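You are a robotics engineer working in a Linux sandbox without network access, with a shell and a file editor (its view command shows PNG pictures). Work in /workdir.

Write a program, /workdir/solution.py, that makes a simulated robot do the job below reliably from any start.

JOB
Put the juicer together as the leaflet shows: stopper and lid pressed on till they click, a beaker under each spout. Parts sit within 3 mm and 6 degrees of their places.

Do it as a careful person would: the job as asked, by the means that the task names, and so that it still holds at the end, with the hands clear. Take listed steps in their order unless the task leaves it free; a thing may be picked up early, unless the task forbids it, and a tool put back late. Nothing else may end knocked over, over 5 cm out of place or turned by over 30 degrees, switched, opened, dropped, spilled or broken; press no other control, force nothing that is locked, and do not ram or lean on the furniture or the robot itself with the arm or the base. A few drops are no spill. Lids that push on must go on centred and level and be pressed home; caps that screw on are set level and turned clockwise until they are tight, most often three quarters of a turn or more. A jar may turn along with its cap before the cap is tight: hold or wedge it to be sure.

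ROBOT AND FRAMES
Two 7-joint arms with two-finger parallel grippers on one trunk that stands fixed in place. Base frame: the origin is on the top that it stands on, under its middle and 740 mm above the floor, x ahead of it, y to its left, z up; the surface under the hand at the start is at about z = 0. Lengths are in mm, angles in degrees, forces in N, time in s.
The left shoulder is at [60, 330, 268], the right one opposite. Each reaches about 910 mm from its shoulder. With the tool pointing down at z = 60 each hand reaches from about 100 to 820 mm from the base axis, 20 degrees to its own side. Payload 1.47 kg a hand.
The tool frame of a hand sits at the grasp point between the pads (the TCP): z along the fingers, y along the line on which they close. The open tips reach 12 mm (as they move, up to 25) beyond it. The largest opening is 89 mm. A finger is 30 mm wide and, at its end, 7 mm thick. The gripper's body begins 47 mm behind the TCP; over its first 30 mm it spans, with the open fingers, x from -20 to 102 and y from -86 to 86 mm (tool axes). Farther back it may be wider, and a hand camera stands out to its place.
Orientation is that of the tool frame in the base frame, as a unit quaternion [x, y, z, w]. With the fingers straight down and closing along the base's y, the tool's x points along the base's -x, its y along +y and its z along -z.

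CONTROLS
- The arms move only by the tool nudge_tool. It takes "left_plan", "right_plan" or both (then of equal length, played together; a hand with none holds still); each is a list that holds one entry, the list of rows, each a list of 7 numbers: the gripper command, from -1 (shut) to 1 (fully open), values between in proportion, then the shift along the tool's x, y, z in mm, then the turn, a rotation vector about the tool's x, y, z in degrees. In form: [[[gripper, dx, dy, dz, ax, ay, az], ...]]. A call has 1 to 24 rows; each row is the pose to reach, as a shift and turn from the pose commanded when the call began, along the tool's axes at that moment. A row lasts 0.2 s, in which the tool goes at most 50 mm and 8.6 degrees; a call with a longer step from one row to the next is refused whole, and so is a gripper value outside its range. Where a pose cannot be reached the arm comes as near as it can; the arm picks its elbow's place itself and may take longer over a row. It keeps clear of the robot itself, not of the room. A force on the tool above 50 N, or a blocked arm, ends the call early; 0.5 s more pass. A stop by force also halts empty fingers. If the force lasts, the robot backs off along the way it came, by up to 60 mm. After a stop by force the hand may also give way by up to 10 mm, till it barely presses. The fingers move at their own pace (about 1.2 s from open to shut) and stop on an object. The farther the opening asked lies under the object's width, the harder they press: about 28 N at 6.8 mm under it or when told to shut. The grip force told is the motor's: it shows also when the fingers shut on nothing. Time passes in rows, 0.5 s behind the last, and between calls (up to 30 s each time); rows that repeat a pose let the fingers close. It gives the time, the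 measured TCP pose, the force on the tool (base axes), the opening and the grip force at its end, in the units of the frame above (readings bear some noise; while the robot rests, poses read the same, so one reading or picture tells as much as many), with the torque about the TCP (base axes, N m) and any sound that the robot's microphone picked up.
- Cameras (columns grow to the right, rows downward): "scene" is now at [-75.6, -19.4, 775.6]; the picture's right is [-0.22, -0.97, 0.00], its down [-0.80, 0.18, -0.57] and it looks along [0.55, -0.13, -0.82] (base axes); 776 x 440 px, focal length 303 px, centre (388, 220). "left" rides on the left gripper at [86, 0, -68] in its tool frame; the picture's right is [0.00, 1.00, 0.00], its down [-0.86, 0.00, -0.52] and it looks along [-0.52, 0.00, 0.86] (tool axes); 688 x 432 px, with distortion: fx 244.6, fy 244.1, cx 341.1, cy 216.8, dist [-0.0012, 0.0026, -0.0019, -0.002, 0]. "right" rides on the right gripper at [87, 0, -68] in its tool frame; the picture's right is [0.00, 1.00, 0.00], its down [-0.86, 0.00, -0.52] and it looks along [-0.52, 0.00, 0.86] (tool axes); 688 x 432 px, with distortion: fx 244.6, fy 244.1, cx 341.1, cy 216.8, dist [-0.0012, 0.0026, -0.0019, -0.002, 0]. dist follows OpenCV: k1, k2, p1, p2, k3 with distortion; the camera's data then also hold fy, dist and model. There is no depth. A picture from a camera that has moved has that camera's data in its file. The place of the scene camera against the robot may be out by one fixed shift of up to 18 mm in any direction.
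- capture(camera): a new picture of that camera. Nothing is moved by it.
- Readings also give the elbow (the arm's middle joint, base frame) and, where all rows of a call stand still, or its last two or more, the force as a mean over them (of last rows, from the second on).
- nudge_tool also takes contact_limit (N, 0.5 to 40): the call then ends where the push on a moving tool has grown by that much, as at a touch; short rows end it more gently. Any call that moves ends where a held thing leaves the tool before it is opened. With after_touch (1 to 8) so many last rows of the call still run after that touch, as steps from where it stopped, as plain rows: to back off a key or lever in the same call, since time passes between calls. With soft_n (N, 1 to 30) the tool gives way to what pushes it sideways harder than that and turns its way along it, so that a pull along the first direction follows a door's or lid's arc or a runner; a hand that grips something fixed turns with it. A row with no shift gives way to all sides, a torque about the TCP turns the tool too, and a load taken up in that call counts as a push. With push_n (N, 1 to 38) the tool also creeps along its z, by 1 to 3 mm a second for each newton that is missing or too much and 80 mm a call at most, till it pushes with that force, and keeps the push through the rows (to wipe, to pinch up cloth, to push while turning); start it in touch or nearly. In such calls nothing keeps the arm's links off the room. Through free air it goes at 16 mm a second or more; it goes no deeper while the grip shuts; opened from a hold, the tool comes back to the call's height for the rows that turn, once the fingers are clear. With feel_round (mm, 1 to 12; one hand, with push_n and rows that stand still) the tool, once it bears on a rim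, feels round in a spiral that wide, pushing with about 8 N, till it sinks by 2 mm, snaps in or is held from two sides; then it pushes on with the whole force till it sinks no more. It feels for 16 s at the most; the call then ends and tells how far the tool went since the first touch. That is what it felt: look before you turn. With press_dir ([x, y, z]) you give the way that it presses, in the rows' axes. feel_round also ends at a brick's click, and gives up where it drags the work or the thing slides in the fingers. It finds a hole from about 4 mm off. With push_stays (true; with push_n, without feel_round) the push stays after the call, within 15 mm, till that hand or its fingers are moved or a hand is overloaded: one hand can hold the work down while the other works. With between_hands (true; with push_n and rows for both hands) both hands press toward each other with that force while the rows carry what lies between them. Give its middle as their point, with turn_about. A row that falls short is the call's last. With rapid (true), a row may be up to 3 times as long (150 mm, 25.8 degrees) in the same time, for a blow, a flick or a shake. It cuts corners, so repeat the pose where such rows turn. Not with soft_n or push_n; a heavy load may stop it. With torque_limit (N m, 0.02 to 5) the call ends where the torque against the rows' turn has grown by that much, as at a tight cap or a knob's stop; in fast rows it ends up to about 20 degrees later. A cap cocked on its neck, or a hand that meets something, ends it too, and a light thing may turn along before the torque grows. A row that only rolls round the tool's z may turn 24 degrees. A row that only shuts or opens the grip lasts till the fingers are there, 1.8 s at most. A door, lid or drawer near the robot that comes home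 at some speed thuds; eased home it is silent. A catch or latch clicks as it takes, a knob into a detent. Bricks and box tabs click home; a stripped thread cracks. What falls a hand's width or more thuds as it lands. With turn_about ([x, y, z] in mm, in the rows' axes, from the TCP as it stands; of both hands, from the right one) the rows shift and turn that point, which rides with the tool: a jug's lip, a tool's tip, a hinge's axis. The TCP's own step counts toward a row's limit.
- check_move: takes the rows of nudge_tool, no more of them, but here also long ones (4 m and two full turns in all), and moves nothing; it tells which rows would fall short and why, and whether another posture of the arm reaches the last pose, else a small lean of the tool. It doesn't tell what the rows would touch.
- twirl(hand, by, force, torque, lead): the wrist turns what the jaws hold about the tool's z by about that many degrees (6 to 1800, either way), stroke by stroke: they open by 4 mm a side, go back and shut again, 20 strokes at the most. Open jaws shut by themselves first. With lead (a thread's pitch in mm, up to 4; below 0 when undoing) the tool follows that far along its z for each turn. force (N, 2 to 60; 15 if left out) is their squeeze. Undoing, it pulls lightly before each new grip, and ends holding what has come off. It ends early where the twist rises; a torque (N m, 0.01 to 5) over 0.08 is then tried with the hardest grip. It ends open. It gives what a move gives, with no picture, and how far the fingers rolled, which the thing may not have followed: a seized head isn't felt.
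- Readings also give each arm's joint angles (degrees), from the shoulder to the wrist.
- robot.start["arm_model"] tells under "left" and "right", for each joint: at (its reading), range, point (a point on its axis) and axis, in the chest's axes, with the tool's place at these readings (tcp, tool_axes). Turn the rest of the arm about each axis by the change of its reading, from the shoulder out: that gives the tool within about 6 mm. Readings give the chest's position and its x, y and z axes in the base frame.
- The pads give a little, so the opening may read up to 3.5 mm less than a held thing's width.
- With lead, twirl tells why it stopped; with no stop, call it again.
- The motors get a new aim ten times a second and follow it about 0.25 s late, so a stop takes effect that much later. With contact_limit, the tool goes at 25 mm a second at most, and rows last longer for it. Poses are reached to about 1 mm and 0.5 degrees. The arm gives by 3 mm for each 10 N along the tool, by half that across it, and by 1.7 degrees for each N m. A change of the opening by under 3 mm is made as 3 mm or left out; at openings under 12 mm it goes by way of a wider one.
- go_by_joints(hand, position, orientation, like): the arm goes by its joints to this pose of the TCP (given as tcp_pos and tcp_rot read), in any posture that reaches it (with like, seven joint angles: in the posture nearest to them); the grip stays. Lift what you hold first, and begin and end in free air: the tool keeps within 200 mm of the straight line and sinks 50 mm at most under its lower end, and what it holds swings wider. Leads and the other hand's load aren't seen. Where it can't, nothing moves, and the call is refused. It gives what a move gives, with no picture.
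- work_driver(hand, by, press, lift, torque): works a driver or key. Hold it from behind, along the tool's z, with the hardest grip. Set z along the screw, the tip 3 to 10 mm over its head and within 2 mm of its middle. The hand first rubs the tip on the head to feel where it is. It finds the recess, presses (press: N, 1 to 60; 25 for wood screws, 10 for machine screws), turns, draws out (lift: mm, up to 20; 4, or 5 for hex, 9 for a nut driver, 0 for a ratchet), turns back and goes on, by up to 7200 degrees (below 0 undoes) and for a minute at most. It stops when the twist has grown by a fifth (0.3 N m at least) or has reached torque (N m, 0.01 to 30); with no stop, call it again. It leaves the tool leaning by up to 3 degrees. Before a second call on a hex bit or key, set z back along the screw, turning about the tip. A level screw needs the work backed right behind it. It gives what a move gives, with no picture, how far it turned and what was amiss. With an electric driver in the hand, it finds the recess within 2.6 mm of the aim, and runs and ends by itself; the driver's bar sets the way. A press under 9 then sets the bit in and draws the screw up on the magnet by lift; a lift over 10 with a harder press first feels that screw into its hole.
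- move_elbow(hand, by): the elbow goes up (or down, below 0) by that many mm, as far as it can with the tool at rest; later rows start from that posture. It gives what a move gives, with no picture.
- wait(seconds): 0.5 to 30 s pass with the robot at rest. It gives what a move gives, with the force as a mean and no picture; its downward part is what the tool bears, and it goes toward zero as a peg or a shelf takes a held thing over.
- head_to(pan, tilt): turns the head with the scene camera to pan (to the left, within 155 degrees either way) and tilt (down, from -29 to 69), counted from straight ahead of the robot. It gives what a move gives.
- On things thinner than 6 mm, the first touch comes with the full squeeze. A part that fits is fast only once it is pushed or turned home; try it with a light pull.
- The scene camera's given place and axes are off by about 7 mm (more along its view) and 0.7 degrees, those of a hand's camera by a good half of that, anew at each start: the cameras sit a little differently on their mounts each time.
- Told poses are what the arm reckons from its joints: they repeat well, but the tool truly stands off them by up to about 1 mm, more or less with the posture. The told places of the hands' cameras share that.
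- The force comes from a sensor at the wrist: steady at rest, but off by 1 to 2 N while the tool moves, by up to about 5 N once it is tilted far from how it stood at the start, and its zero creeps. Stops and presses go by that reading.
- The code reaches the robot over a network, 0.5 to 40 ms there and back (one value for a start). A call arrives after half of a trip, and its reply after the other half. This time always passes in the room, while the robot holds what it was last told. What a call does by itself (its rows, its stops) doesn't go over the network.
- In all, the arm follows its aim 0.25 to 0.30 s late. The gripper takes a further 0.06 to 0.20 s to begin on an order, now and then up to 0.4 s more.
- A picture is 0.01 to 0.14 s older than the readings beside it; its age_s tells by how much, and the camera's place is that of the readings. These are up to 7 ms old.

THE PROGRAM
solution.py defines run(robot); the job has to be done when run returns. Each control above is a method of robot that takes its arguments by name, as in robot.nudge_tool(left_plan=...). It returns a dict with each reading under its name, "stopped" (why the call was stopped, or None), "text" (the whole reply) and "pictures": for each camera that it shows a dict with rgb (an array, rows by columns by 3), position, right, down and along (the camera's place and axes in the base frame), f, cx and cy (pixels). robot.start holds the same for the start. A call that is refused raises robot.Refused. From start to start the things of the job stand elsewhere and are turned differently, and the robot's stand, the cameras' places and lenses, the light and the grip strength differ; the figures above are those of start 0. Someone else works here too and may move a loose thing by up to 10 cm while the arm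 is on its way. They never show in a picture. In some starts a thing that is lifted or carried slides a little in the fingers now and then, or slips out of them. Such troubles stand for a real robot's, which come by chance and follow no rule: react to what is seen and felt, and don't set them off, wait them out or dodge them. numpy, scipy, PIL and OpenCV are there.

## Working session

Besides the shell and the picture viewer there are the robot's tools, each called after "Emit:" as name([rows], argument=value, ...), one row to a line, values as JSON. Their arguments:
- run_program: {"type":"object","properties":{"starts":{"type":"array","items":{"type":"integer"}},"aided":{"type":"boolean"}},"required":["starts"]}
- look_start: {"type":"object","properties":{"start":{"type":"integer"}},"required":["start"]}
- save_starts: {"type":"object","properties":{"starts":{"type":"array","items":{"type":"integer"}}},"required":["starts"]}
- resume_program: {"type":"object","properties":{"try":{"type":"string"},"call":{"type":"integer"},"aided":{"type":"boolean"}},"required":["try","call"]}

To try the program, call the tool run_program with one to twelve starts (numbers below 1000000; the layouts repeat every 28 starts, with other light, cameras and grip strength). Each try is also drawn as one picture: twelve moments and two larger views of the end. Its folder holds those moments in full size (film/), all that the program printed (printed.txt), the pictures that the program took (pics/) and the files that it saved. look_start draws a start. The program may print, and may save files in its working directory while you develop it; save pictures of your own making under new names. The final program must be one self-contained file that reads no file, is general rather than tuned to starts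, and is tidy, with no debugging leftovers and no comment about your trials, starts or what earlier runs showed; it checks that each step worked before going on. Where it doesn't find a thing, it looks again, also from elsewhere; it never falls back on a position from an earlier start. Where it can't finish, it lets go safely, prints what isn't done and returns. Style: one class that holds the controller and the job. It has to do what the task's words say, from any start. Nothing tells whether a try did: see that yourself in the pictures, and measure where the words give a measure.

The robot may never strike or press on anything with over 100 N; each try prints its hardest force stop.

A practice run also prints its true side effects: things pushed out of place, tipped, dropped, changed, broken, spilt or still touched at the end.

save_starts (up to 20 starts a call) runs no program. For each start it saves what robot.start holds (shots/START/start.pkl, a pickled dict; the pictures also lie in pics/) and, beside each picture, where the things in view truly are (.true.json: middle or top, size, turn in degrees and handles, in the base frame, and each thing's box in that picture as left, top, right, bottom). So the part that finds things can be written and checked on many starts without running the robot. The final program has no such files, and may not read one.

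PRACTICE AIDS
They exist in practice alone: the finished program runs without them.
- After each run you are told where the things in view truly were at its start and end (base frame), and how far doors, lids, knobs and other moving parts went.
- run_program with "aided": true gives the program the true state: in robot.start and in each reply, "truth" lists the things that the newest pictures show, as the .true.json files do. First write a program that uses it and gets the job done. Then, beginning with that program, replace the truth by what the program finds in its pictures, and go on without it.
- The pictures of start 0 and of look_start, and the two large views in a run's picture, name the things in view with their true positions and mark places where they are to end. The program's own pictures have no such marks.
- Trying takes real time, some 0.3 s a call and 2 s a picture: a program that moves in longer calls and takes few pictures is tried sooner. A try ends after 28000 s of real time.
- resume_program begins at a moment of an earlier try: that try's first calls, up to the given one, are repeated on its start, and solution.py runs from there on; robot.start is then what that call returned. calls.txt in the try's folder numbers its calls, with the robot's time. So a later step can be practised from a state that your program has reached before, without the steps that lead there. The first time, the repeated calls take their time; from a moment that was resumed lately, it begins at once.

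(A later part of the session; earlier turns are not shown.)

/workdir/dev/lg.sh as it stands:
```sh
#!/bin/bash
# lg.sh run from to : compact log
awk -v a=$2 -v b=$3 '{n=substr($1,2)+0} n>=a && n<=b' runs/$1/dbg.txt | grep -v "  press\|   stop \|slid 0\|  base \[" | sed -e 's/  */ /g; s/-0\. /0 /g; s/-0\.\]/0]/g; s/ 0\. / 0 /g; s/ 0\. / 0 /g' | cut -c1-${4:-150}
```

Emit:
run_program(starts=[140,142,145,147,148,149,152,158,163,166])

```text
start 140: the program ran to its end; ended at 532 s after 279 calls; force stops 0; side effects: none; picture: runs/020_start140/film.png
truly, at the start (base frame, mm): juicer base middle [522.0, -141.0, 99.0], turned 73.0 degrees; juicer bowl middle [226.0, -372.0, 31.0], turned 111.0 degrees; wiper cage middle [278.0, 41.0, 36.0], turned 115.0 degrees; strainer middle [456.0, 32.0, 43.0], turned -160.0 degrees; auger middle [265.0, 278.0, 49.0], turned -114.0 degrees; pusher middle [419.0, 175.0, 39.0], turned -171.0 degrees; beaker middle [416.0, 293.0, 50.0], turned -172.0 degrees; beaker middle [246.0, -569.0, 50.0], turned 116.0 degrees; spout stopper middle [370.0, -198.0, 13.0], turned 141.0 degrees; juicer lid middle [487.0, -452.0, 58.0], turned 139.0 degrees; empty carrot pouch middle [293.0, 370.0, 60.0], turned 0.0 degrees; stopper holder middle [483.0, -290.0, 8.0], turned -90.0 degrees; empty kale pouch middle [428.0, 370.0, 60.0], turned 0.0 degrees; leaflet middle [642.0, 200.0, 133.0], turned -90.0 degrees; empty kale pouch middle [293.0, 455.0, 60.0], turned 0.0 degrees; empty carrot pouch middle [428.0, 455.0, 60.0], turned 0.0 degrees
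truly, at the end (base frame, mm): juicer base middle [528.0, -153.0, 99.0], turned 72.0 degrees; juicer bowl middle [526.0, -150.0, 149.0], turned 72.0 degrees; wiper cage middle [534.0, -154.0, 159.0], turned 73.0 degrees; strainer middle [493.0, 34.0, 41.0], turned -124.0 degrees; auger middle [265.0, 278.0, 49.0], turned -114.0 degrees; pusher middle [419.0, 175.0, 39.0], turned -171.0 degrees; beaker middle [416.0, 293.0, 50.0], turned -172.0 degrees; beaker middle [246.0, -569.0, 50.0], turned 116.0 degrees; spout stopper middle [559.0, -71.0, 161.0], turned -98.0 degrees; juicer lid middle [487.0, -452.0, 58.0], turned 139.0 degrees; leaflet middle [645.0, 201.0, 133.0], turned -89.0 degrees; empty kale pouch middle [428.0, 370.0, 60.0], turned 0.0 degrees; blue bridge middle [240.0, 695.0, 5.0], turned -90.0 degrees; filling stand middle [357.0, 695.0, 71.0], turned -90.0 degrees; empty carrot pouch middle [293.0, 370.0, 60.0], turned 0.0 degrees; empty carrot pouch middle [428.0, 455.0, 60.0], turned 0.0 degrees
bowl: the hand met something while pushing the holder
bowl: the hand met something while pushing the holder
strainer: the strainer slipped out of the fingers
strainer: no hand can bring the strainer to its place
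strainer: no hand can bring the strainer to its place
strainer: no hand can bring the strainer to its place
strainer: no hand can bring the strainer to its place
strainer: no hand can bring the strainer to its place
ABORT too many troubles

start 142: the program ran to its end; ended at 853 s after 510 calls; force stops 0; side effects: none; picture: runs/020_start142/film.png
truly, at the start (base frame, mm): juicer base middle [189.0, -142.0, 99.0], turned -16.0 degrees; juicer bowl middle [226.0, -458.0, 31.0], turned 174.0 degrees; wiper cage middle [299.0, 34.0, 36.0], turned -85.0 degrees; strainer middle [432.0, 22.0, 43.0], turned 87.0 degrees; auger middle [168.0, 71.0, 49.0], turned 100.0 degrees; pusher middle [379.0, 134.0, 39.0], turned 87.0 degrees; beaker middle [600.0, -219.0, 50.0], turned -103.0 degrees; beaker middle [336.0, -706.0, 50.0], turned 156.0 degrees; spout stopper middle [351.0, -287.0, 13.0], turned -53.0 degrees; juicer lid middle [614.0, -460.0, 58.0], turned 26.0 degrees; leaflet middle [644.0, 125.0, 133.0], turned -90.0 degrees; empty kale pouch middle [428.0, 270.0, 60.0], turned 0.0 degrees; stopper holder middle [483.0, -390.0, 8.0], turned -90.0 degrees; empty carrot pouch middle [293.0, 270.0, 60.0], turned 0.0 degrees; empty carrot pouch middle [428.0, 355.0, 60.0], turned 0.0 degrees; empty kale pouch middle [293.0, 355.0, 60.0], turned 0.0 degrees
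truly, at the end (base frame, mm): juicer base middle [193.0, -144.0, 99.0], turned -17.0 degrees; juicer bowl middle [196.0, -143.0, 149.0], turned -17.0 degrees; wiper cage middle [190.0, -149.0, 159.0], turned 162.0 degrees; strainer middle [189.0, -149.0, 166.0], turned -113.0 degrees; auger middle [192.0, -150.0, 172.0], turned 83.0 degrees; pusher middle [183.0, -174.0, 269.0], turned 6.0 degrees; beaker middle [300.0, -182.0, 50.0], turned 31.0 degrees; beaker middle [84.0, -117.0, 50.0], turned 114.0 degrees; juicer lid middle [192.0, -144.0, 233.0], turned -18.0 degrees; small croquette middle [223.0, -892.0, 17.0], turned -90.0 degrees; blue bridge middle [240.0, 595.0, 5.0], turned -90.0 degrees; filling stand middle [357.0, 595.0, 71.0], turned -90.0 degrees; small croquette middle [143.0, -892.0, 17.0], turned -90.0 degrees
The juicer is put together.

start 145: the program ran to its end; ended at 620 s after 397 calls; force stops 0; side effects: none; picture: runs/020_start145/film.png
truly, at the start (base frame, mm): juicer base middle [240.0, 62.0, 99.0], turned 130.0 degrees; juicer bowl middle [231.0, -180.0, 31.0], turned 29.0 degrees; wiper cage middle [238.0, 257.0, 36.0], turned -5.0 degrees; strainer middle [457.0, 142.0, 43.0], turned 22.0 degrees; auger middle [269.0, 412.0, 49.0], turned -68.0 degrees; pusher middle [374.0, 256.0, 39.0], turned -4.0 degrees; beaker middle [464.0, 258.0, 50.0], turned -91.0 degrees; beaker middle [662.0, -52.0, 50.0], turned 26.0 degrees; spout stopper middle [512.0, 9.0, 13.0], turned -26.0 degrees; juicer lid middle [572.0, -319.0, 58.0], turned 123.0 degrees; empty carrot pouch middle [293.0, 520.0, 60.0], turned 0.0 degrees; empty kale pouch middle [428.0, 520.0, 60.0], turned 0.0 degrees; empty kale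 pouch middle [293.0, 605.0, 60.0], turned 0.0 degrees; empty carrot pouch middle [428.0, 605.0, 60.0], turned 0.0 degrees; stopper holder middle [483.0, -140.0, 8.0], turned -90.0 degrees; leaflet middle [640.0, 396.0, 133.0], turned -89.0 degrees
truly, at the end (base frame, mm): juicer base middle [240.0, 62.0, 99.0], turned 130.0 degrees; juicer bowl middle [236.0, 63.0, 149.0], turned 131.0 degrees; pusher middle [263.0, 83.0, 268.0], turned -176.0 degrees; beaker middle [171.0, 152.0, 50.0], turned 109.0 degrees; beaker middle [316.0, -22.0, 50.0], turned 156.0 degrees; spout stopper middle [187.0, 132.0, 161.0], turned -60.0 degrees; juicer lid middle [239.0, 62.0, 232.0], turned 131.0 degrees; short divider middle [329.0, -710.0, 27.0], turned -90.0 degrees; empty kale pouch middle [293.0, 605.0, 60.0], turned 0.0 degrees; chicken bite middle [223.0, -711.0, 20.0], turned -90.0 degrees; rice roll slice middle [223.0, -778.0, 16.0], turned -90.0 degrees; long divider middle [377.0, -710.0, 27.0], turned -90.0 degrees; chicken bite middle [143.0, -711.0, 20.0], turned -90.0 degrees; small croquette middle [222.0, -642.0, 17.0], turned -90.0 degrees; rice roll slice middle [143.0, -778.0, 16.0], turned -90.0 degrees; steel food tray middle [183.0, -710.0, 6.0], turned -90.0 degrees
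The juicer is put together.

start 147: the program ran to its end; ended at 612 s after 396 calls; force stops 0; side effects: none; picture: runs/020_start147/film.png
truly, at the start (base frame, mm): juicer base middle [195.0, -492.0, 99.0], turned 126.0 degrees; juicer bowl middle [209.0, -785.0, 31.0], turned 120.0 degrees; wiper cage middle [252.0, -293.0, 36.0], turned 162.0 degrees; strainer middle [417.0, -345.0, 43.0], turned 143.0 degrees; auger middle [187.0, -104.0, 49.0], turned -75.0 degrees; pusher middle [375.0, -106.0, 39.0], turned -13.0 degrees; beaker middle [477.0, -146.0, 50.0], turned -162.0 degrees; beaker middle [301.0, -1025.0, 50.0], turned 89.0 degrees; spout stopper middle [453.0, -518.0, 13.0], turned -142.0 degrees; juicer lid middle [467.0, -834.0, 58.0], turned -112.0 degrees; empty kale pouch middle [428.0, -30.0, 60.0], turned 0.0 degrees; empty carrot pouch middle [293.0, -30.0, 60.0], turned 0.0 degrees; empty carrot pouch middle [428.0, 55.0, 60.0], turned 0.0 degrees; empty kale pouch middle [293.0, 55.0, 60.0], turned 0.0 degrees; leaflet middle [641.0, -225.0, 133.0], turned -93.0 degrees; thumb nut middle [483.0, 250.0, 10.0], turned -90.0 degrees
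truly, at the end (base frame, mm): juicer base middle [195.0, -492.0, 99.0], turned 126.0 degrees; juicer bowl middle [191.0, -491.0, 149.0], turned 127.0 degrees; auger middle [199.0, -489.0, 172.0], turned 51.0 degrees; pusher middle [220.0, -473.0, 268.0], turned -21.0 degrees; beaker middle [477.0, -146.0, 50.0], turned -162.0 degrees; beaker middle [301.0, -1025.0, 50.0], turned 89.0 degrees; juicer lid middle [194.0, -492.0, 232.0], turned 126.0 degrees; empty kale pouch middle [428.0, -30.0, 60.0], turned 0.0 degrees; empty carrot pouch middle [428.0, 55.0, 60.0], turned 0.0 degrees; empty carrot pouch middle [293.0, -30.0, 60.0], turned 0.0 degrees; leaflet middle [641.0, -225.0, 133.0], turned -93.0 degrees; empty kale pouch middle [293.0, 55.0, 60.0], turned 0.0 degrees; thumb nut middle [483.0, 250.0, 10.0], turned -90.0 degrees
lid: the lid does not go into its place
beaker: no hand can bring the beaker to its place
beaker: no hand can bring the beaker to its place
beaker: no hand can bring the beaker to its place
beaker: no hand can bring the beaker to its place
beaker: no hand can bring the beaker to its place
beaker: no hand can bring the beaker to its place
beaker: no hand can bring the beaker to its place
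ABORT too many troubles

start 148: the program ran to its end; ended at 654 s after 417 calls; force stops 0; side effects: none; picture: runs/020_start148/film.png
truly, at the start (base frame, mm): juicer base middle [245.0, 143.0, 99.0], turned -29.0 degrees; juicer bowl middle [277.0, -91.0, 31.0], turned -10.0 degrees; wiper cage middle [241.0, 324.0, 36.0], turned -95.0 degrees; strainer middle [461.0, 334.0, 43.0], turned 78.0 degrees; auger middle [302.0, 464.0, 49.0], turned -20.0 degrees; pusher middle [142.0, 429.0, 39.0], turned -83.0 degrees; beaker middle [437.0, 468.0, 50.0], turned -117.0 degrees; beaker middle [282.0, -283.0, 50.0], turned -67.0 degrees; spout stopper middle [444.0, -393.0, 13.0], turned 59.0 degrees; juicer lid middle [511.0, -230.0, 58.0], turned -42.0 degrees; empty kale pouch middle [428.0, 570.0, 60.0], turned 0.0 degrees; leaflet middle [639.0, 427.0, 133.0], turned -91.0 degrees; empty carrot pouch middle [293.0, 570.0, 60.0], turned 0.0 degrees; empty carrot pouch middle [428.0, 655.0, 60.0], turned 0.0 degrees; empty kale pouch middle [293.0, 655.0, 60.0], turned 0.0 degrees; stopper holder middle [483.0, -90.0, 8.0], turned -90.0 degrees
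truly, at the end (base frame, mm): juicer base middle [275.0, 64.0, 99.0], turned -32.0 degrees; juicer bowl middle [279.0, 66.0, 149.0], turned -32.0 degrees; pusher middle [259.0, 38.0, 268.0], turned -113.0 degrees; beaker middle [177.0, 120.0, 50.0], turned 63.0 degrees; beaker middle [368.0, 0.0, 50.0], turned -115.0 degrees; spout stopper middle [347.0, 14.0, 161.0], turned 56.0 degrees; juicer lid middle [276.0, 65.0, 232.0], turned -32.0 degrees; empty kale pouch middle [293.0, 655.0, 60.0], turned 0.0 degrees; rice roll slice middle [223.0, -728.0, 16.0], turned -90.0 degrees; short divider middle [329.0, -660.0, 27.0], turned -90.0 degrees; chicken bite middle [223.0, -661.0, 20.0], turned -90.0 degrees; empty carrot pouch middle [293.0, 570.0, 60.0], turned 0.0 degrees; rice roll slice middle [143.0, -728.0, 16.0], turned -90.0 degrees; long divider middle [377.0, -660.0, 27.0], turned -90.0 degrees; chicken bite middle [143.0, -661.0, 20.0], turned -90.0 degrees; empty carrot pouch middle [428.0, 655.0, 60.0], turned 0.0 degrees
The juicer is put together.

start 149: the program ran to its end; ended at 1246 s after 744 calls; force stops 0; side effects: none; picture: runs/020_start149/film.png
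truly, at the start (base frame, mm): juicer base middle [205.0, -160.0, 99.0], turned -64.0 degrees; juicer bowl middle [345.0, -410.0, 31.0], turned -96.0 degrees; wiper cage middle [290.0, 103.0, 36.0], turned -86.0 degrees; strainer middle [450.0, 30.0, 43.0], turned 89.0 degrees; auger middle [223.0, 231.0, 49.0], turned -160.0 degrees; pusher middle [158.0, 1.0, 39.0], turned 99.0 degrees; beaker middle [444.0, 293.0, 50.0], turned 5.0 degrees; beaker middle [450.0, -590.0, 50.0], turned 33.0 degrees; spout stopper middle [225.0, -379.0, 13.0], turned 30.0 degrees; juicer lid middle [497.0, -130.0, 58.0], turned -56.0 degrees; stopper holder middle [483.0, -290.0, 8.0], turned -90.0 degrees; leaflet middle [641.0, 206.0, 133.0], turned -92.0 degrees; empty kale pouch middle [428.0, 370.0, 60.0], turned 0.0 degrees; empty carrot pouch middle [293.0, 370.0, 60.0], turned 0.0 degrees
truly, at the end (base frame, mm): juicer base middle [210.0, -155.0, 99.0], turned -72.0 degrees; juicer bowl middle [213.0, -157.0, 149.0], turned -71.0 degrees; pusher middle [180.0, -164.0, 269.0], turned 44.0 degrees; beaker middle [224.0, 262.0, 27.0], turned 51.0 degrees; beaker middle [242.0, -263.0, 50.0], turned -4.0 degrees; spout stopper middle [234.0, -240.0, 161.0], turned -27.0 degrees; juicer lid middle [210.0, -155.0, 233.0], turned -72.0 degrees; small croquette middle [223.0, -792.0, 17.0], turned -90.0 degrees; short divider middle [329.0, -860.0, 27.0], turned -90.0 degrees; chicken bite middle [223.0, -861.0, 20.0], turned -90.0 degrees; small croquette middle [143.0, -792.0, 17.0], turned -90.0 degrees; filling stand middle [357.0, 695.0, 71.0], turned -90.0 degrees; long divider middle [377.0, -860.0, 27.0], turned -90.0 degrees; chicken bite middle [143.0, -861.0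, 20.0], turned -90.0 degrees; steel food tray middle [183.0, -860.0, 6.0], turned -90.0 degrees; divider holder middle [353.0, -860.0, 7.0], turned -90.0 degrees
beaker: the right arm did not get there: stopped (right hand): the held thing left the tool; the commanded pose is now the measured one
beaker: the beaker did not come away
beaker: the beaker did not come away
beaker: the fingers met something on their way to the beaker
beaker: the fingers met something on their way to the beaker
beaker: the beaker did not come away
The juicer is put together.

start 152: the program ran to its end; ended at 648 s after 392 calls; force stops 0; side effects: none; picture: runs/020_start152/film.png
truly, at the start (base frame, mm): juicer base middle [363.0, 0.0, 99.0], turned -90.0 degrees; juicer bowl middle [291.0, -189.0, 31.0], turned -175.0 degrees; wiper cage middle [302.0, 151.0, 36.0], turned 175.0 degrees; strainer middle [458.0, 183.0, 43.0], turned -50.0 degrees; auger middle [100.0, 169.0, 49.0], turned -5.0 degrees; pusher middle [206.0, 384.0, 39.0], turned 145.0 degrees; beaker middle [303.0, 308.0, 50.0], turned 87.0 degrees; beaker middle [365.0, -385.0, 50.0], turned -47.0 degrees; spout stopper middle [329.0, -459.0, 13.0], turned 114.0 degrees; juicer lid middle [544.0, -333.0, 58.0], turned -73.0 degrees; stopper holder middle [483.0, -190.0, 8.0], turned -90.0 degrees; empty carrot pouch middle [293.0, 470.0, 60.0], turned 0.0 degrees; leaflet middle [643.0, 336.0, 133.0], turned -88.0 degrees; empty kale pouch middle [428.0, 470.0, 60.0], turned 0.0 degrees
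truly, at the end (base frame, mm): juicer base middle [363.0, 0.0, 99.0], turned -90.0 degrees; juicer bowl middle [366.0, -3.0, 149.0], turned -89.0 degrees; pusher middle [253.0, 383.0, 23.0], turned 97.0 degrees; beaker middle [301.0, 310.0, 50.0], turned 86.0 degrees; beaker middle [365.0, -385.0, 50.0], turned -47.0 degrees; spout stopper middle [359.0, -88.0, 161.0], turned 77.0 degrees; juicer lid middle [363.0, -1.0, 232.0], turned -89.0 degrees; empty carrot pouch middle [293.0, 470.0, 60.0], turned 0.0 degrees; empty kale pouch middle [293.0, 555.0, 60.0], turned 0.0 degrees; empty kale pouch middle [428.0, 470.0, 60.0], turned 0.0 degrees; short divider middle [329.0, -760.0, 27.0], turned -90.0 degrees; chicken bite middle [223.0, -761.0, 20.0], turned -90.0 degrees; small croquette middle [222.0, -692.0, 17.0], turned -90.0 degrees; long divider middle [377.0, -760.0, 27.0], turned -90.0 degrees; rice roll slice middle [223.0, -828.0, 16.0], turned -90.0 degrees; chicken bite middle [143.0, -761.0, 20.0], turned -90.0 degrees
stopper: no hand can bring the stopper to its place
pusher: the pusher did not come away
pusher: no hand can bring the pusher to its place
pusher: no hand can bring the pusher to its place
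pusher: no hand can bring the pusher to its place
pusher: the fingers did not close on the pusher
pusher: no hand can bring the pusher to its place
pusher: no hand can bring the pusher to its place
ABORT too many troubles

start 158: the program ran to its end; ended at 661 s after 430 calls; force stops 0; side effects: none; picture: runs/020_start158/film.png
truly, at the start (base frame, mm): juicer base middle [400.0, 55.0, 99.0], turned -1.0 degrees; juicer bowl middle [258.0, -303.0, 31.0], turned -175.0 degrees; wiper cage middle [434.0, 244.0, 36.0], turned 86.0 degrees; strainer middle [191.0, -100.0, 43.0], turned 71.0 degrees; auger middle [148.0, 172.0, 49.0], turned 2.0 degrees; pusher middle [319.0, 323.0, 39.0], turned -43.0 degrees; beaker middle [432.0, 351.0, 50.0], turned -85.0 degrees; beaker middle [279.0, -459.0, 50.0], turned 27.0 degrees; spout stopper middle [575.0, -47.0, 13.0], turned -158.0 degrees; juicer lid middle [473.0, -323.0, 58.0], turned 86.0 degrees; empty kale pouch middle [428.0, 470.0, 60.0], turned 0.0 degrees; empty carrot pouch middle [293.0, 470.0, 60.0], turned 0.0 degrees; empty carrot pouch middle [428.0, 555.0, 60.0], turned 0.0 degrees; leaflet middle [614.0, 329.0, 133.0], turned -91.0 degrees; empty kale pouch middle [293.0, 555.0, 60.0], turned 0.0 degrees; stopper holder middle [483.0, -190.0, 8.0], turned -90.0 degrees
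truly, at the end (base frame, mm): juicer base middle [400.0, 55.0, 99.0], turned -1.0 degrees; juicer bowl middle [403.0, 58.0, 149.0], turned 0.0 degrees; wiper cage middle [401.0, 49.0, 159.0], turned 10.0 degrees; strainer middle [400.0, 50.0, 166.0], turned -22.0 degrees; auger middle [400.0, 50.0, 172.0], turned 1.0 degrees; pusher middle [400.0, 24.0, 268.0], turned 3.0 degrees; beaker middle [513.0, 48.0, 50.0], turned -24.0 degrees; beaker middle [289.0, 52.0, 50.0], turned -110.0 degrees; spout stopper middle [488.0, 49.0, 161.0], turned -173.0 degrees; juicer lid middle [401.0, 55.0, 232.0], turned 0.0 degrees; short divider middle [329.0, -760.0, 27.0], turned -90.0 degrees; chicken bite middle [223.0, -761.0, 20.0], turned -90.0 degrees; small croquette middle [223.0, -692.0, 17.0], turned -90.0 degrees; long divider middle [377.0, -760.0, 27.0], turned -90.0 degrees; rice roll slice middle [223.0, -828.0, 16.0], turned -90.0 degrees; chicken bite middle [143.0, -761.0, 20.0], turned -90.0 degrees
The juicer is put together.

start 163: the program ran to its end; ended at 751 s after 457 calls; force stops 0; side effects: none; picture: runs/020_start163/film.png
truly, at the start (base frame, mm): juicer base middle [219.0, -80.0, 99.0], turned 158.0 degrees; juicer bowl middle [271.0, -322.0, 31.0], turned 157.0 degrees; wiper cage middle [91.0, 108.0, 36.0], turned -2.0 degrees; strainer middle [460.0, 115.0, 43.0], turned -112.0 degrees; auger middle [199.0, 278.0, 49.0], turned 98.0 degrees; pusher middle [337.0, 110.0, 39.0], turned -62.0 degrees; beaker middle [388.0, 280.0, 50.0], turned 152.0 degrees; beaker middle [288.0, -608.0, 50.0], turned 163.0 degrees; spout stopper middle [572.0, -241.0, 13.0], turned -140.0 degrees; juicer lid middle [599.0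, -462.0, 58.0], turned 84.0 degrees; empty carrot pouch middle [293.0, 370.0, 60.0], turned 0.0 degrees; empty kale pouch middle [428.0, 370.0, 60.0], turned 0.0 degrees; leaflet middle [642.0, 200.0, 133.0], turned -90.0 degrees; stopper holder middle [483.0, -290.0, 8.0], turned -90.0 degrees; empty kale pouch middle [293.0, 455.0, 60.0], turned 0.0 degrees; empty carrot pouch middle [428.0, 455.0, 60.0], turned 0.0 degrees
truly, at the end (base frame, mm): juicer base middle [237.0, -76.0, 99.0], turned 156.0 degrees; juicer bowl middle [235.0, -77.0, 149.0], turned 156.0 degrees; wiper cage middle [240.0, -70.0, 159.0], turned -24.0 degrees; strainer middle [239.0, -69.0, 166.0], turned 103.0 degrees; auger middle [240.0, -70.0, 172.0], turned -104.0 degrees; pusher middle [250.0, -47.0, 268.0], turned -163.0 degrees; beaker middle [137.0, -26.0, 50.0], turned -27.0 degrees; spout stopper middle [160.0, -36.0, 161.0], turned -179.0 degrees; juicer lid middle [238.0, -76.0, 232.0], turned 156.0 degrees; small croquette middle [222.0, -792.0, 17.0], turned -90.0 degrees; blue bridge middle [240.0, 695.0, 5.0], turned -90.0 degrees; short divider middle [329.0, -860.0, 27.0], turned -90.0 degrees; chicken bite middle [223.0, -861.0, 20.0], turned -90.0 degrees; filling stand middle [357.0, 695.0, 71.0], turned -90.0 degrees; small croquette middle [142.0, -792.0, 17.0], turned -90.0 degrees; long divider middle [377.0, -860.0, 27.0], turned -90.0 degrees
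The juicer is put together.

start 166: the program ran to its end; ended at 578 s after 388 calls; force stops 0; side effects: none; picture: runs/020_start166/film.png
truly, at the start (base frame, mm): juicer base middle [287.0, 143.0, 99.0], turned -112.0 degrees; juicer bowl middle [206.0, -156.0, 31.0], turned -149.0 degrees; wiper cage middle [256.0, 360.0, 36.0], turned 177.0 degrees; strainer middle [529.0, 56.0, 43.0], turned -10.0 degrees; auger middle [420.0, 463.0, 49.0], turned 45.0 degrees; pusher middle [491.0, 323.0, 39.0], turned 25.0 degrees; beaker middle [481.0, 230.0, 50.0], turned -110.0 degrees; beaker middle [433.0, -384.0, 50.0], turned -8.0 degrees; spout stopper middle [407.0, -3.0, 13.0], turned 73.0 degrees; juicer lid middle [440.0, -225.0, 58.0], turned 176.0 degrees; empty kale pouch middle [428.0, 570.0, 60.0], turned 0.0 degrees; empty carrot pouch middle [293.0, 570.0, 60.0], turned 0.0 degrees; leaflet middle [642.0, 400.0, 133.0], turned -90.0 degrees; stopper holder middle [483.0, -90.0, 8.0], turned -90.0 degrees; empty carrot pouch middle [428.0, 655.0, 60.0], turned 0.0 degrees; empty kale pouch middle [293.0, 655.0, 60.0], turned 0.0 degrees
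truly, at the end (base frame, mm): juicer base middle [287.0, 143.0, 99.0], turned -112.0 degrees; juicer bowl middle [288.0, 141.0, 149.0], turned -112.0 degrees; pusher middle [257.0, 155.0, 269.0], turned 48.0 degrees; beaker middle [242.0, 40.0, 50.0], turned -102.0 degrees; beaker middle [324.0, 250.0, 50.0], turned -75.0 degrees; spout stopper middle [250.0, 65.0, 161.0], turned -24.0 degrees; juicer lid middle [287.0, 144.0, 233.0], turned -112.0 degrees; empty kale pouch middle [293.0, 655.0, 60.0], turned 0.0 degrees; rice roll slice middle [223.0, -728.0, 16.0], turned -90.0 degrees; short divider middle [329.0, -660.0, 27.0], turned -90.0 degrees; chicken bite middle [223.0, -661.0, 20.0], turned -90.0 degrees; rice roll slice middle [143.0, -728.0, 16.0], turned -90.0 degrees; long divider middle [377.0, -660.0, 27.0], turned -90.0 degrees; chicken bite middle [143.0, -661.0, 20.0], turned -90.0 degrees; empty carrot pouch middle [428.0, 655.0, 60.0], turned 0.0 degrees; steel food tray middle [183.0, -660.0, 6.0], turned -90.0 degrees
The juicer is put together.
```

```bash
cd /workdir; pkill -f "sleep 30" ; pkill -f "mem.txt"; sort -k2 -n /tmp/mem.txt | tail -3; dev/lg.sh 020_start140 0 300 170 | grep -v "^ \|feeling" | head -130
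```

```text
00:21 2225 240 240 240 
00:22 2313 240 240 240 
00:22 2374 240 240 240 
[18] LANDED left [ 0 -0.5 0.3 0.3 0.1 0 ] [-35.1 -2.3 17.4 89.3 0.4 93. 11.7] [-14.4 -2.3 -2.9 89.5 -0.1 92.9 12.1]
[30] recognise holder 0.82@[ 483.3 -290.2 8. ]t0
[30] survey wall [745, 995] {'right': array([ 2.7, 4. , 0.4, 0.2, 0.1, 0 ]), 'left': array([-0.8, 1. , 4.6, -0.2, 0.3, -0.2])}
[30] base 0.78@[ 526.9 -143. 99. ]t0 73.2 next []
[30] strainer 0.84@[456. 31.8 42.5]t0 -0.0 next []
[30] stopper 0.74@[ 369.7 -199.1 13. ]t0 -0.0 next [0.17, 0.25]
[30] beaker 0.73@[ 245.9 -569.2 50. ]t0 -0.0 next [0.42, 0.33, 0.14, 0.14]
[30] pusher 0.70@[418.7 174.5 39. ]t0 -0.0 next [0.18, 0.23, 0.19]
[30] auger 0.66@[265.6 276.8 49. ]t0 -0.0 next [0.21, 0.24]
[30] beaker 0.66@[416.1 291.1 50. ]t0 -0.0 next [0.42, 0.33, 0.14, 0.14]
[30] cage 0.65@[277.9 40.7 35.5]t0 114.9 next [0.1, 0.05, 0.08]
[30] lid 0.64@[ 491.2 -448.6 57.5]t0 138.5 next [0.23, 0.16]
[30] bowl 0.62@[ 234.8 -371.8 31. ]t0 111.2 next [0.2, 0.24, 0.06]
[30] leaflet [546.5 198.5] 0.0
[30] leaflet [546.5 693. ] 0.0
[34] track base l [34] fit 0.30 w 713 [ 1.8 0.4 0 0 0 0 ]
[34] juicer hunted False [-19.7 18.9 0 0 0 3.5]
[35] track holder l [35] fit 0.99 w 198 [-1.8 -1.7 0 0 0 0.1]
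[41] TROUBLE the hand met something while pushing the holder
[51] recognise holder 0.82@[ 474.2 -290.2 8. ]t0 0.82@[ 474.1 -290.2 8. ]t0 0.27@[ 238.1 -389. 8. ]t0
[55] track base r [55] fit 0.70 w 869 [ 0.5 1. 0 0 0 -0.3]
[56] track holder r [56] fit 0.83 w 260 [ 0.9 0.2 0 0 0 0 ]
[62] TROUBLE the hand met something while pushing the holder
[70] recognise holder 0.83@[ 461.1 -290.3 8. ]t0 0.83@[ 461.1 -290.3 8. ]t0 0.35@[ 239. -388.4 8. ]t0
[74] track base r [74] fit 0.65 w 903 [ 0.7 1.7 0 0 0 -0.1]
[75] track holder r [75] fit 0.82 w 186 [-0.5 0 0 0 0 0.1]
[81] shift 133 [(119, array([-20.9, -13.7])), (120, array([-36.8, -24.1])), (15, array([ -7.2, -23.9])), (118, array([-12.7, -42.1])), (8, array([ 1.4, -25. ])), (8, arra
[86] track base r [86] fit 0.62 w 1070 [-1.3 1.1 0 0 0 0.3]
[87] track base r [87] fit 0.64 w 1082 [ 0.7 -1.3 0 0 0 2.8]
[90] LANDED right [-4.4 11.2 2. 0.8 0.2 0.7] [ 32.9 20.3 0.4 117.7 -13.3 44.2 -70.9] None
[91] LANDED right [ 4.5 -11.8 -2.6 -1. -0.3 -0.4] [ 35.4 21.7 0.2 116.4 -15.1 45.5 -66.2] None
[123] recognise holder 0.81@[ 435.2 -290.4 8. ]t0
[123] survey wall [745, 995] {'right': array([ 2.7, 4. , 0.5, 0.2, 0 , 0 ]), 'left': array([-0.8, 1.1, 4.6, -0.2, 0.3, -0.3])}
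[123] base 0.76@[ 532.9 -154.6 99. ]t0 72.7 next [0.08]
[123] beaker 0.83@[ 245.9 -569.8 50. ]t0 -0.0 next [0.24, 0.31, 0.5, 0.35]
[123] strainer 0.82@[456.3 31.8 42.5]t0 -0.0 next []
[123] stopper 0.74@[ 369.7 -198.8 13. ]t0 -0.0 next [0.37, 0.21, 0.12]
[123] auger 0.70@[265.4 276.4 49. ]t0 -0.0 next [0.2, 0.24]
[123] pusher 0.68@[418.9 174.7 39. ]t0 -0.0 next [0.25, 0.15, 0.16]
[123] beaker 0.65@[416.3 290.9 50. ]t0 -0.0 next [0.24, 0.31, 0.5, 0.35]
[123] bowl 0.62@[ 234.4 -371.9 31. ]t0 111.3 next [0.19, 0.22, 0.03]
[123] cage 0.60@[278. 40.8 35.5]t0 115.0 next [0.12, 0.09, 0.09]
[123] lid 0.59@[ 490.9 -449.3 57.5]t0 139.1 next [0.19, 0.18]
[123] leaflet [546.5 199. ] 0.0
[123] leaflet [546.5 692. ] 0.0
[123] shift 13 []
[123] built in strainer 0 0
[123] built in stopper 6 6
[123] built in pusher 0 0
[123] built in cage 0 0
[123] built in lid 2 2
[123] plan bowl taking [2.7 0.6] setting [0. 0.4]
[123] -> right 3.1 lean -15 True
[129] track bowl r [129] fit 0.62 w 1540 [ 0.9 0.4 0 0 0 0.4]
[132] track bowl r [132] fit 0.65 w 1451 [-0.1 0.4 0 0 0 0.2]
[137] held bowl gap 5.9 first 0.88 [-0.3 0.4 -0.4 0.5 -0.7 -0.3]
[141] held bowl gap 5.9 steady 0.51 [-0.1 -0.4 0.2 -0.2 0.9 0.2]
[141] held bowl gap 5.9 SLID 0.77 [-0.4 -0.2 -0.5 -0.8 -0.1 0.1]
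[141] carry bowl 0.3 turn 0 [0 0 38.] [0 0 38.]
[145] held bowl gap 5.9 steady 0.77 [ 0.1 -0.2 0.5 -0.2 0 -0.2]
[145] track base r [145] fit 0.86 w 1162 [ 0.4 0.6 0 0 0 0 ]
[150] set bowl short [ 0.1 -0.4 -0.5] [-0.2, -0.8, 0.2]
[155] track base r [155] fit 0.78 w 1175 [-0.1 0 0 0 0 -0.2]
[155] track bowl r [155] fit 0.71 w 1509 [-0.5 0.3 0 0.2 0.2 -0.1]
[155] sits bowl 1 [-0.4 0.3 0 ] tilt 0.3 turn 0.1
[155] == done bowl clock 324.2 real 548 cpu 84
[155] plan stopper taking [6.3 8.3] setting [3. 3.]
[155] -> right 9.2 lean 0 True
[160] track stopper r [160] fit 0.89 w 138 [-0.2 0.3 0 0 0 0 ]
[163] track stopper r [163] fit 0.85 w 198 [-0.2 -0.2 0 0 0 0 ]
[168] held stopper gap 20.8 first 0.41 [-0.2 -0.1 -0.5 0 0 0 ]
[172] held stopper gap 20.8 steady 0.89 [ 0.3 0 0 0 0 0 ]
[172] carry stopper 2.9 turn 45 [ 0 0 31.] [ 0 0 31.]
[176] held stopper gap 20.8 steady 0.63 [-0.4 0.1 -0.2 0 0.1 0 ]
[176] held stopper gap 20.8 SLID 0.83 [ 1.5 0.7 -3.7 0.7 -0.2 -1.9]
[176] track base+ r [176] fit 0.70 w 1464 [-1. 0.1 0 0 0 -0.1]
[176] track bowl r [176] fit 0.69 w 601 [-0.4 -0.1 0 0 0 -0.6]
[181] set stopper short [ 0.2 -0.1 -0.4] [0.0, -0.5, 1.4]
[190] heard snap
[190] LANDED right [ 1.1 3.9 14.5 0.4 -0.5 0.3] [ 25.3 19.8 2.4 98.5 -0.1 61.1 -31.2] None
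[193] LANDED right [ -1. -4.2 -14.6 -0.2 0.7 0 ] [ 24.8 20.3 2.3 98.9 -0.1 61.6 -31.7] None
[193] == done stopper clock 366.6 real 612 cpu 86
[193] plan cage taking [0. 2.] setting [7.2 7.9]
[193] -> right 7.2 lean 0 True
[206] track cage r [206] fit 0.76 w 2004 [ 0.6 0.2 0 0 0 -0.4]
[209] track cage r [209] fit 0.74 w 2148 [-0.1 0.1 0 0 0 -0.2]
[214] held cage gap 6.3 first 0.86 [-0.3 -0.2 0.6 0.1 0.2 -0.1]
[218] held cage gap 6.3 steady 0.90 [ 0 -0.3 0.3 -0.1 -0.1 -0.1]
[218] carry cage 8.2 turn 0 [0 0 34.] [0 0 34.]
[222] held cage gap 6.3 steady 0.88 [ 0 0.1 -0.4 -0.1 0 -0.1]
[222] track base+ r [222] fit 0.73 w 2183 [ 1.4 -0.1 0 0 0 0 ]
[222] track bowl r [222] fit 0.70 w 1251 [ 0.1 -0.2 0 0 0 0.6]
[226] set cage short [ 0.1 -0.1 0.7] [-0.2, 0.1, -0.4]
[231] track base+ r [231] fit 0.79 w 1974 [ 0 -0.1 0 0 0 0.1]
[231] track cage r [231] fit 0.79 w 1827 [-0.2 -0.7 1.1 0 0 0.2]
[231] sits cage 1 [-0.2 -0.6 1.1] tilt 0.1 turn 0.1
[231] == done cage clock 423.9 real 686 cpu 90
[231] plan strainer taking [0. 2.] setting [6.7 8.3]
[231] -> right 6.7 lean 0 True
[235] track strainer r [235] fit 0.89 w 1022 [-0.8 0.6 0 0 0 0 ]
[238] track strainer r [238] fit 0.87 w 1074 [0.2 0.3 0 0 0 0 ]
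[243] held strainer gap 5.9 first 0.87 [-0.5 0.3 0.1 0 -0.1 0 ]
[247] TROUBLE the strainer slipped out of the fingers
[255] recognise strainer 0.07@[465.2 28.2 42.5]t0 0.10@[471. 35. 42.5]t0 0.56@[493.8 33.7 40.5]t76 0.10@[ 739.5 -111.4 40.6]t76
[255] plan strainer taking [216.1 216. ] setting [6.7 8.3]
[255] -> right 316.7 lean 0 True
[255] TROUBLE no hand can bring the strainer to its place
[261] recognise strainer 0.08@[495.6 33.4 42.5]t0 0.11@[481.6 33.8 42.5]t0 0.61@[493.5 33.8 40.6]t76 0.07@[ 719.9 -141.6 40.6]t76
[261] plan strainer taking [217.6 217.8] setting [6.7 8.3]
[261] -> right 316.6 lean 0 True
[261] TROUBLE no hand can bring the strainer to its place
[267] recognise strainer 0.10@[496.3 32.8 42.5]t0 0.12@[480.4 36. 42.5]t0 0.60@[493.3 33.9 40.6]t76 0.17@[ 726.5 -115.8 40.6]t76
[267] plan strainer taking [217.4 217.9] setting [6.7 8.3]
[267] -> right 316.5 lean 0 True
[267] TROUBLE no hand can bring the strainer to its place
[273] recognise strainer 0.09@[496.3 33. 42.5]t0 0.11@[481. 33.8 42.5]t0 0.61@[493.6 33.6 40.6]t76 0.13@[ 729. -122.6 40.6]t76
[273] plan strainer taking [216.9 216.9] setting [6.7 8.3]
[273] -> right 316.6 lean 0 True
[273] TROUBLE no hand can bring the strainer to its place
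[279] recognise strainer 0.10@[497.1 34.1 42.5]t0 0.11@[482.7 37.7 42.5]t0 0.60@[493.5 34. 40.6]t76 0.09@[ 719.9 -139.3 40.6]t76
[279] plan strainer taking [217.2 217.4] setting [6.7 8.3]
[279] -> right 316.6 lean 0 True
[279] TROUBLE no hand can bring the strainer to its place
```

```bash
cd /workdir; grep -n "== done" runs/020_start149/dbg.txt | cut -c1-60; dev/lg.sh 020_start149 270 800 190 | grep -v "^ \|feeling\|track base\|track bowl\|track lid" | head -150
```

```text
48:[67] == done bowl clock 136.8 real 298 cpu 46
67:[102] == done stopper clock 175.4 real 363 cpu 48
83:[132] == done cage clock 210.2 real 424 cpu 51
100:[160] == done strainer clock 248.6 real 492 cpu 54
116:[189] == done auger clock 287.5 real 550 cpu 57
134:[226] == done lid clock 337.1 real 624 cpu 60
154:[258] == done pusher clock 374.7 real 675 cpu 64
171:[294] == done beaker clock 425.4 real 765 cpu 68
255:[478] == done beaker clock 750.7 real 1192 cpu 132
383:[741] == done beaker clock 1236.7 real 2126 cpu 244
[271] held beaker gap 56.0 first 0.62 [-0.2 0.2 0.4 0.2 0 0 ]
[275] held beaker gap 56.0 steady 0.88 [-0.1 0.1 0.3 0 0 0 ]
[275] carry beaker 3.3 turn 195 [ 35.7 -41.8 6. ] [ 0 0 44.]
[279] held beaker gap 56.0 steady 0.83 [-0.5 -0.4 -0.2 0 0.2 0 ]
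[283] set beaker short [-0.8 0 1.1] [-0.6, -0.4, 1.5]
[294] track beaker r [291] fit 0.77 w 414 [ 0.9 0.2 0 0 0 0 ]
[294] track beaker r [294] fit 0.55 w 266 [-1. 0.7 0 0 0 0 ]
[294] sits beaker 2 [ 1. -0.3 0 ] tilt 0.0 turn -165.0
[294] == done beaker clock 425.4 real 765 cpu 68
[294] plan beaker taking [1.3 2.3] setting [ 4.6 13.1]
[294] -> right 5.9 lean -30 True
[298] track beaker r [298] fit 0.79 w 600 [-1.9 -0.6 0 0 0 0 ]
[301] track beaker r [301] fit 0.69 w 583 [0.1 0.9 0 0 0 0 ]
[306] held beaker gap 56.0 first 0.60 [-0.3 0.2 0.1 -0.1 0.5 0 ]
[310] held beaker gap 56.0 steady 0.94 [ 0.1 0.1 0 0 0 0 ]
[310] carry beaker 3.6 turn 255 [-10. 54.1 6. ] [ 0 0 44.]
[312] STOPPED go_by_joints stopped (right hand): the held thing left the tool; the commanded pose is now the measured one [285.6 195.4 329. ]
[312] heard thud
[312] LANDED right [ 144.3 198.9 144.6 0 -0.4 -127.5] [53.6 20.6 1.3 77.9 29.4 86.9 78.8] [ 82.5 1.4 0 122.3 -9.1 85.6 -14.9]
[312] TROUBLE the right arm did not get there: stopped (right hand): the held thing left the tool; the commanded pose is now the measured one
[321] recognise beaker 0.07@[277.4 198.9 50. ]t0 0.05@[515.6 240.5 50. ]t0 0.00@[516.6 206.8 50. ]t0 0.05@[522.9 291.6 50. ]t0 0.05@[511.9 147.3 50. ]t0 0.31@[207.6 274.9 27.1]t88 0.30@[448.
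[348] recognise holder 0.15@[ 108.1 -325.5 8. ]t0 0.22@[ 262.4 -272.4 8. ]t0
[348] survey wall [745, 995] {'right': array([-0.9, 0.3, -2.8, -0.5, 0 , 0.1]), 'left': array([ 0.4, 2.6, 0.9, -0.1, 0.3, -0.1])}
[348] beaker 0.70@[ 249.5 -265.1 50. ]t0 -0.0 next [0.24, 0.3, 0.44]
[348] leaflet [545.6 209.4] -2.0
[348] leaflet [546.5 694. ] 0.0
[348] plan beaker taking [ 64.3 218.7] setting [23.6 13.1]
[348] push starts [(12, 4), (12, 5), (12, 3), (12, 2), (13, 1), (13, 2), (13, 0), (13, 0)]
[348] -> right 69.3 lean -30 False
[354] track beaker r [354] fit 0.89 w 480 [-0.2 0.3 0 0 0 0 ]
[357] track beaker r [357] fit 0.79 w 445 [-0.5 0.2 0 0 0 0 ]
[362] held beaker gap 55.6 first 0.44 [-0.1 -0.3 0.2 -0.2 0.1 0 ]
[364] heard pop
[364] TROUBLE the beaker did not come away
[365] held beaker gap 55.6 steady 0.85 [ 0.2 0.2 0.4 0.1 0.7 0 ]
[365] carry beaker 4.0 turn 0 [ 0 0 44.] [ 0 0 44.]
[365] route right 42.5 [(13, -8), (20, 2), (8, 36)]
[368] held beaker gap 55.2 steady 0.87 [-0.2 -0.3 0.3 0.1 0.6 0 ]
[368] carry beaker 4.0 turn 0 [ 0 0 44.] [ 0 0 44.]
[368] route right 48.0 [(13, -4), (31, -4), (16, 36)]
[370] held beaker gap 55.2 steady 0.89 [0 0.1 0.1 0.2 0.1 0 ]
[370] carry beaker 0.0 turn 45 [ 0 0 44.] [ 0 0 44.]
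[381] held beaker gap 55.2 steady 0.86 [ 0.1 0 0.2 0 1.1 0 ]
[385] set beaker short [0.4 0.1 1.6] [-0.2, -0.4, 1.5]
[397] recognise beaker 0.83@[ 381.6 -199.9 50. ]t0 0.83@[ 381.6 -199.9 50. ]t0
[397] plan beaker taking [0. 2.] setting [23.6 13.1]
[397] push starts [(14, 0), (15, 5), (15, 4), (15, 3), (15, 2), (16, 2), (16, 2), (16, 2)]
[397] -> left 17.0 lean -30 True
[406] track beaker l [406] fit 0.78 w 600 [0. 0.2 0 0 0 0 ]
[409] track beaker l [409] fit 0.75 w 587 [-0.5 -0.1 0 0 0 0 ]
[414] held beaker gap 55.6 first 0.65 [ 0.3 -0.3 0.2 0.1 0.3 0 ]
[418] held beaker gap 55.6 steady 0.92 [ 0.3 -0.2 0 0.1 0 0 ]
[418] carry beaker 11.6 turn 120 [ 4.3 54.8 6. ] [ 1.9 22.6 44.9]
[422] held beaker gap 54.9 steady 0.37 [-0.1 0.1 0.2 0.2 0.2 0 ]
[422] held beaker gap 54.9 SLID 0.94 [-2.7 1.2 3.9 0.1 -2. -2.1]
[424] held beaker gap 54.9 steady 0.93 [-0.2 0.3 0.3 -0.1 0 0 ]
[428] set beaker short [ 0.3 -0.6 1.2] [-0.4, 0.6, 3.4]
[441] track beaker l [437] fit 0.62 w 383 [-1.6 1.4 0 0 0 0 ]
[441] track beaker l [441] fit 0.75 w 376 [ 1.8 -1.6 0 0 0 0 ]
[441] sits beaker 2 [ 1.7 -1. 0 ] tilt 0.0 turn 120.1
[441] push left 106.7 [0.2 2. ]
[441] plan beaker taking [25.3 12. ] setting [23.5 12.2]
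[441] push starts [(12, 3), (12, 5), (12, 4), (12, 2), (13, 0), (13, 2), (13, 1), (13, 0)]
[441] -> left 24.2 lean -30 True
[446] track beaker l [446] fit 0.76 w 606 [-1.8 -0.2 0 0 0 0 ]
[449] track beaker l [449] fit 0.51 w 593 [-1.2 -0.7 0 0 0 0 ]
[454] held beaker gap 55.6 first 0.45 [-0.2 -0.2 1.4 0.2 0.1 0 ]
[458] held beaker gap 55.6 steady 0.89 [-0.1 -0.2 0 0 0 0 ]
[458] carry beaker 12.2 turn 60 [-27.5 47.6 6. ] [ 0 0 44.]
[460] held beaker gap 55.6 steady 0.88 [ 0.2 0.3 -0.2 0 -0.1 0 ]
[465] set beaker short [ 0.2 -0.7 -1.2] [0.2, 0.8, -0.5]
[478] track beaker l [474] fit 0.63 w 396 [ 0.2 2.4 0 0 0 0 ]
[478] track beaker l [478] fit 0.73 w 380 [ 1.8 -1.4 0 0 0 0 ]
[478] sits beaker 2 [ 0.2 -0.9 0 ] tilt 0.0 turn 124.6
[478] == done beaker clock 750.7 real 1192 cpu 132
[478] push right 21.9 [2. 1.7]
[492] track beaker r [492] fit -0.03 w 486 [ 0 -6.3 0 0 0 0 ]
[492] recognise beaker -0.08@[ 249.6 -266.1 50. ]t0 0.18@[ 387.9 -207.2 50. ]t0 0.03@[392.1 -40.3 50. ]t0 0.28@[ 417.5 -116.4 50. ]t0 0.15@[ 396.3 -151. 50. ]t0
[504] recognise beaker 0.01@[ 248.7 -270.3 50. ]t0 0.82@[151.7 -61.4 50. ]t0 0.08@[ 440.1 -253.8 50. ]t0
[504] plan beaker taking [67.5 65.4] setting [ 17.9 215.3]
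[504] push starts [(15, 20), (15, 12), (16, 4), (17, 1), (18, 0), (18, 12), (18, 0), (20, 0)]
[504] -> left 69.3 lean -30 False
[513] track beaker l [513] fit 0.82 w 486 [ 1.6 -2. 0 0 0 0 ]
[516] track beaker l [516] fit 0.56 w 468 [-0.1 -0.8 0 0 0 0 ]
[521] held beaker gap 55.2 first 0.48 [-0.1 -0.2 1. -0.1 0 0 ]
[523] TROUBLE the beaker did not come away
[524] held beaker gap 55.2 steady 0.80 [-0.1 0 0.5 0.1 0.1 0 ]
[524] carry beaker 4.0 turn 180 [ 0 0 44.] [ 0 0 44.]
[524] route left inf None
[525] held beaker gap 55.2 steady 0.82 [-0.1 0.1 -0.1 0 0 0 ]
[525] carry beaker 8.0 turn 45 [ 0 0 44.] [ 0 0 44.]
[525] route left inf None
[526] held beaker gap 55.2 steady 0.82 [-0.1 0.1 0 0 0 0 ]
[526] carry beaker 8.0 turn 30 [ 0 0 44.] [ 0 0 44.]
[526] route left inf None
[527] held beaker gap 55.2 steady 0.82 [-0.1 0 0 0 0 0 ]
[527] carry beaker 8.0 turn 165 [ 0 0 44.] [ 0 0 44.]
[527] route left 64.0 [(2, -7), (53, -8), (2, 36)]
[529] held beaker gap 55.2 steady 0.81 [ 0.2 0 -0.2 0 -0.1 0 ]
[529] carry beaker 16.0 turn 90 [ 0 0 44.] [ 0 0 44.]
[529] route left inf None
[532] route left 57.6 [(23, 2), (85, 12), (25, 60)]
[549] recognise beaker 0.54@[161.9 -58.2 50. ]t0 0.54@[161.9 -58.2 50. ]t0 0.15@[ 64.3 -241.8 50. ]t0 0.19@[ 2.5 -274.1 50. ]t0 0.36@[ 48.8 -434.4 27.1]t88 0.29@[ 209. -304.8 27.1]t88 0.24@[
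[549] plan beaker taking [84. 90.1] setting [ 17.9 215.3]
[549] push starts [(12, 20), (12, 12), (13, 4), (14, 1), (15, 0), (15, 12), (15, 0), (17, 0)]
[549] -> left 94.8 lean -15 False
[554] track beaker l [554] fit 0.64 w 506 [ 0.4 -0.7 0 0 0 0 ]
[557] track beaker l [557] fit 0.52 w 515 [ 0 -0.2 0 0 0 0 ]
[559] TROUBLE the fingers met something on their way to the beaker
[573] recognise beaker 0.56@[161.8 -58.5 50. ]t0 0.56@[161.8 -58.5 50. ]t0 0.13@[ 61.6 -242.5 50. ]t0 0.13@[ 1.7 -274.6 50. ]t0 0.42@[ 48. -436.5 27.1]t88 0.13@[ 246.4 -388.4 27.1]t88
[573] plan beaker taking [84.4 94.4] setting [ 17.9 215.3]
[573] push starts [(12, 20), (12, 12), (13, 4), (14, 1), (15, 0), (15, 12), (15, 0), (17, 0)]
[573] -> right 97.4 lean -15 False
[582] track beaker r [582] fit 0.52 w 511 [ 0.5 0.3 0 0 0 0 ]
[585] track beaker r [585] fit 0.40 w 515 [-0.2 -0.2 0 0 0 0 ]
[587] TROUBLE the fingers met something on their way to the beaker
[602] recognise beaker 0.61@[161.6 -58. 50. ]t0 0.61@[161.6 -58. 50. ]t0 0.23@[ 8.2 -425.2 27.1]t88 0.20@[-70.3 86.6 27.1]t88
[602] plan beaker taking [78.6 88.6] setting [ 17.9 215.3]
[602] push starts [(15, 20), (15, 12), (16, 4), (17, 1), (18, 0), (18, 12), (18, 0), (20, 0)]
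[602] -> right 90.6 lean -45 False
[607] track beaker r [607] fit 0.51 w 447 [ 1.3 -0.3 0 0 0 0 ]
[610] track beaker r [610] fit 0.35 w 446 [ 1.2 -4.8 0 0 0 0 ]
[615] held beaker gap 56.4 first 0.42 [-0.3 0.2 -0.3 0.2 0.3 0 ]
[617] TROUBLE the beaker did not come away
[618] held beaker gap 56.4 steady 0.37 [0 0.1 0 0.1 0 0 ]
[618] held beaker gap 56.4 SLID 0.97 [-4.4 -0.2 -0.6 0.6 -0.1 -0.2]
[618] carry beaker 12.0 turn 225 [ 0 0 44.] [ 0 0 44.]
[618] route right 25.3 [(32, -7), (63, 53), (8, 36)]
[620] held beaker gap 56.4 steady 0.46 [-0.2 0.3 0 0.4 0.2 0 ]
[620] held beaker gap 56.4 SLID 0.98 [-1.9 0.1 -0.6 -0.2 1.7 -0.4]
[620] carry beaker 16.0 turn 0 [ 0 0 44.] [ 0 0 44.]
[623] held beaker gap 56.4 steady 0.74 [-0.2 0.1 -0.1 0.3 0.2 0 ]
[623] carry beaker 8.0 turn 0 [ 0 0 44.] [ 0 0 44.]
[624] LANDED right [-0.4 -6. -7.3 -1.1 0.3 -0.2] [ 69.3 10.8 1.8 113.4 -13.9 98.1 -15.7] None
[628] held beaker gap 56.4 steady 0.36 [0 0 0 0 0 0]
[628] held beaker gap 56.4 SLID 0.87 [ -1. 0 0.7 -0.3 2.7 -10.4]
[628] carry beaker 8.0 turn 0 [ 0 0 44.] [ 0 0 44.]
[632] held beaker gap 56.4 steady 0.56 [0 0.1 0.1 0 -0.1 0 ]
[632] held beaker gap 56.4 SLID 0.76 [-3.8 -0.5 3. -1.7 0.1 -0.9]
[634] held beaker gap 56.4 steady 0.65 [ 0.1 0 0.2 0.1 -0.1 0 ]
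[634] held beaker gap 56.4 SLID 0.76 [ 1.2 -0.2 0.7 0.1 1.2 3.6]
[636] held beaker gap 56.4 steady 0.77 [-0.2 0.1 -0.1 0.1 0.1 0 ]
[640] set beaker short [0.4 0.1 3.4] [-0.5, 0.3, 0.0]
[651] recognise beaker 0.79@[319.7 -20.7 50. ]t0 0.79@[319.7 -20.7 50. ]t0 0.12@[223.4 206. 50. ]t0
[651] plan beaker taking [ 8. 18.] setting [ 17.9 215.3]
[651] push starts [(15, 20), (15, 12), (16, 4), (17, 1), (18, 0), (18, 12), (18, 0), (20, 0)]
[651] -> right 16.8 lean -15 False
[655] track beaker r [655] fit 0.86 w 579 [-0.2 0.1 0 0 0 0 ]
[658] track beaker r [658] fit 0.73 w 598 [ 0 0.7 0 0 0 0 ]
[663] held beaker gap 56.4 first 0.63 [-0.1 0.1 0.8 0.1 0.1 0 ]
```

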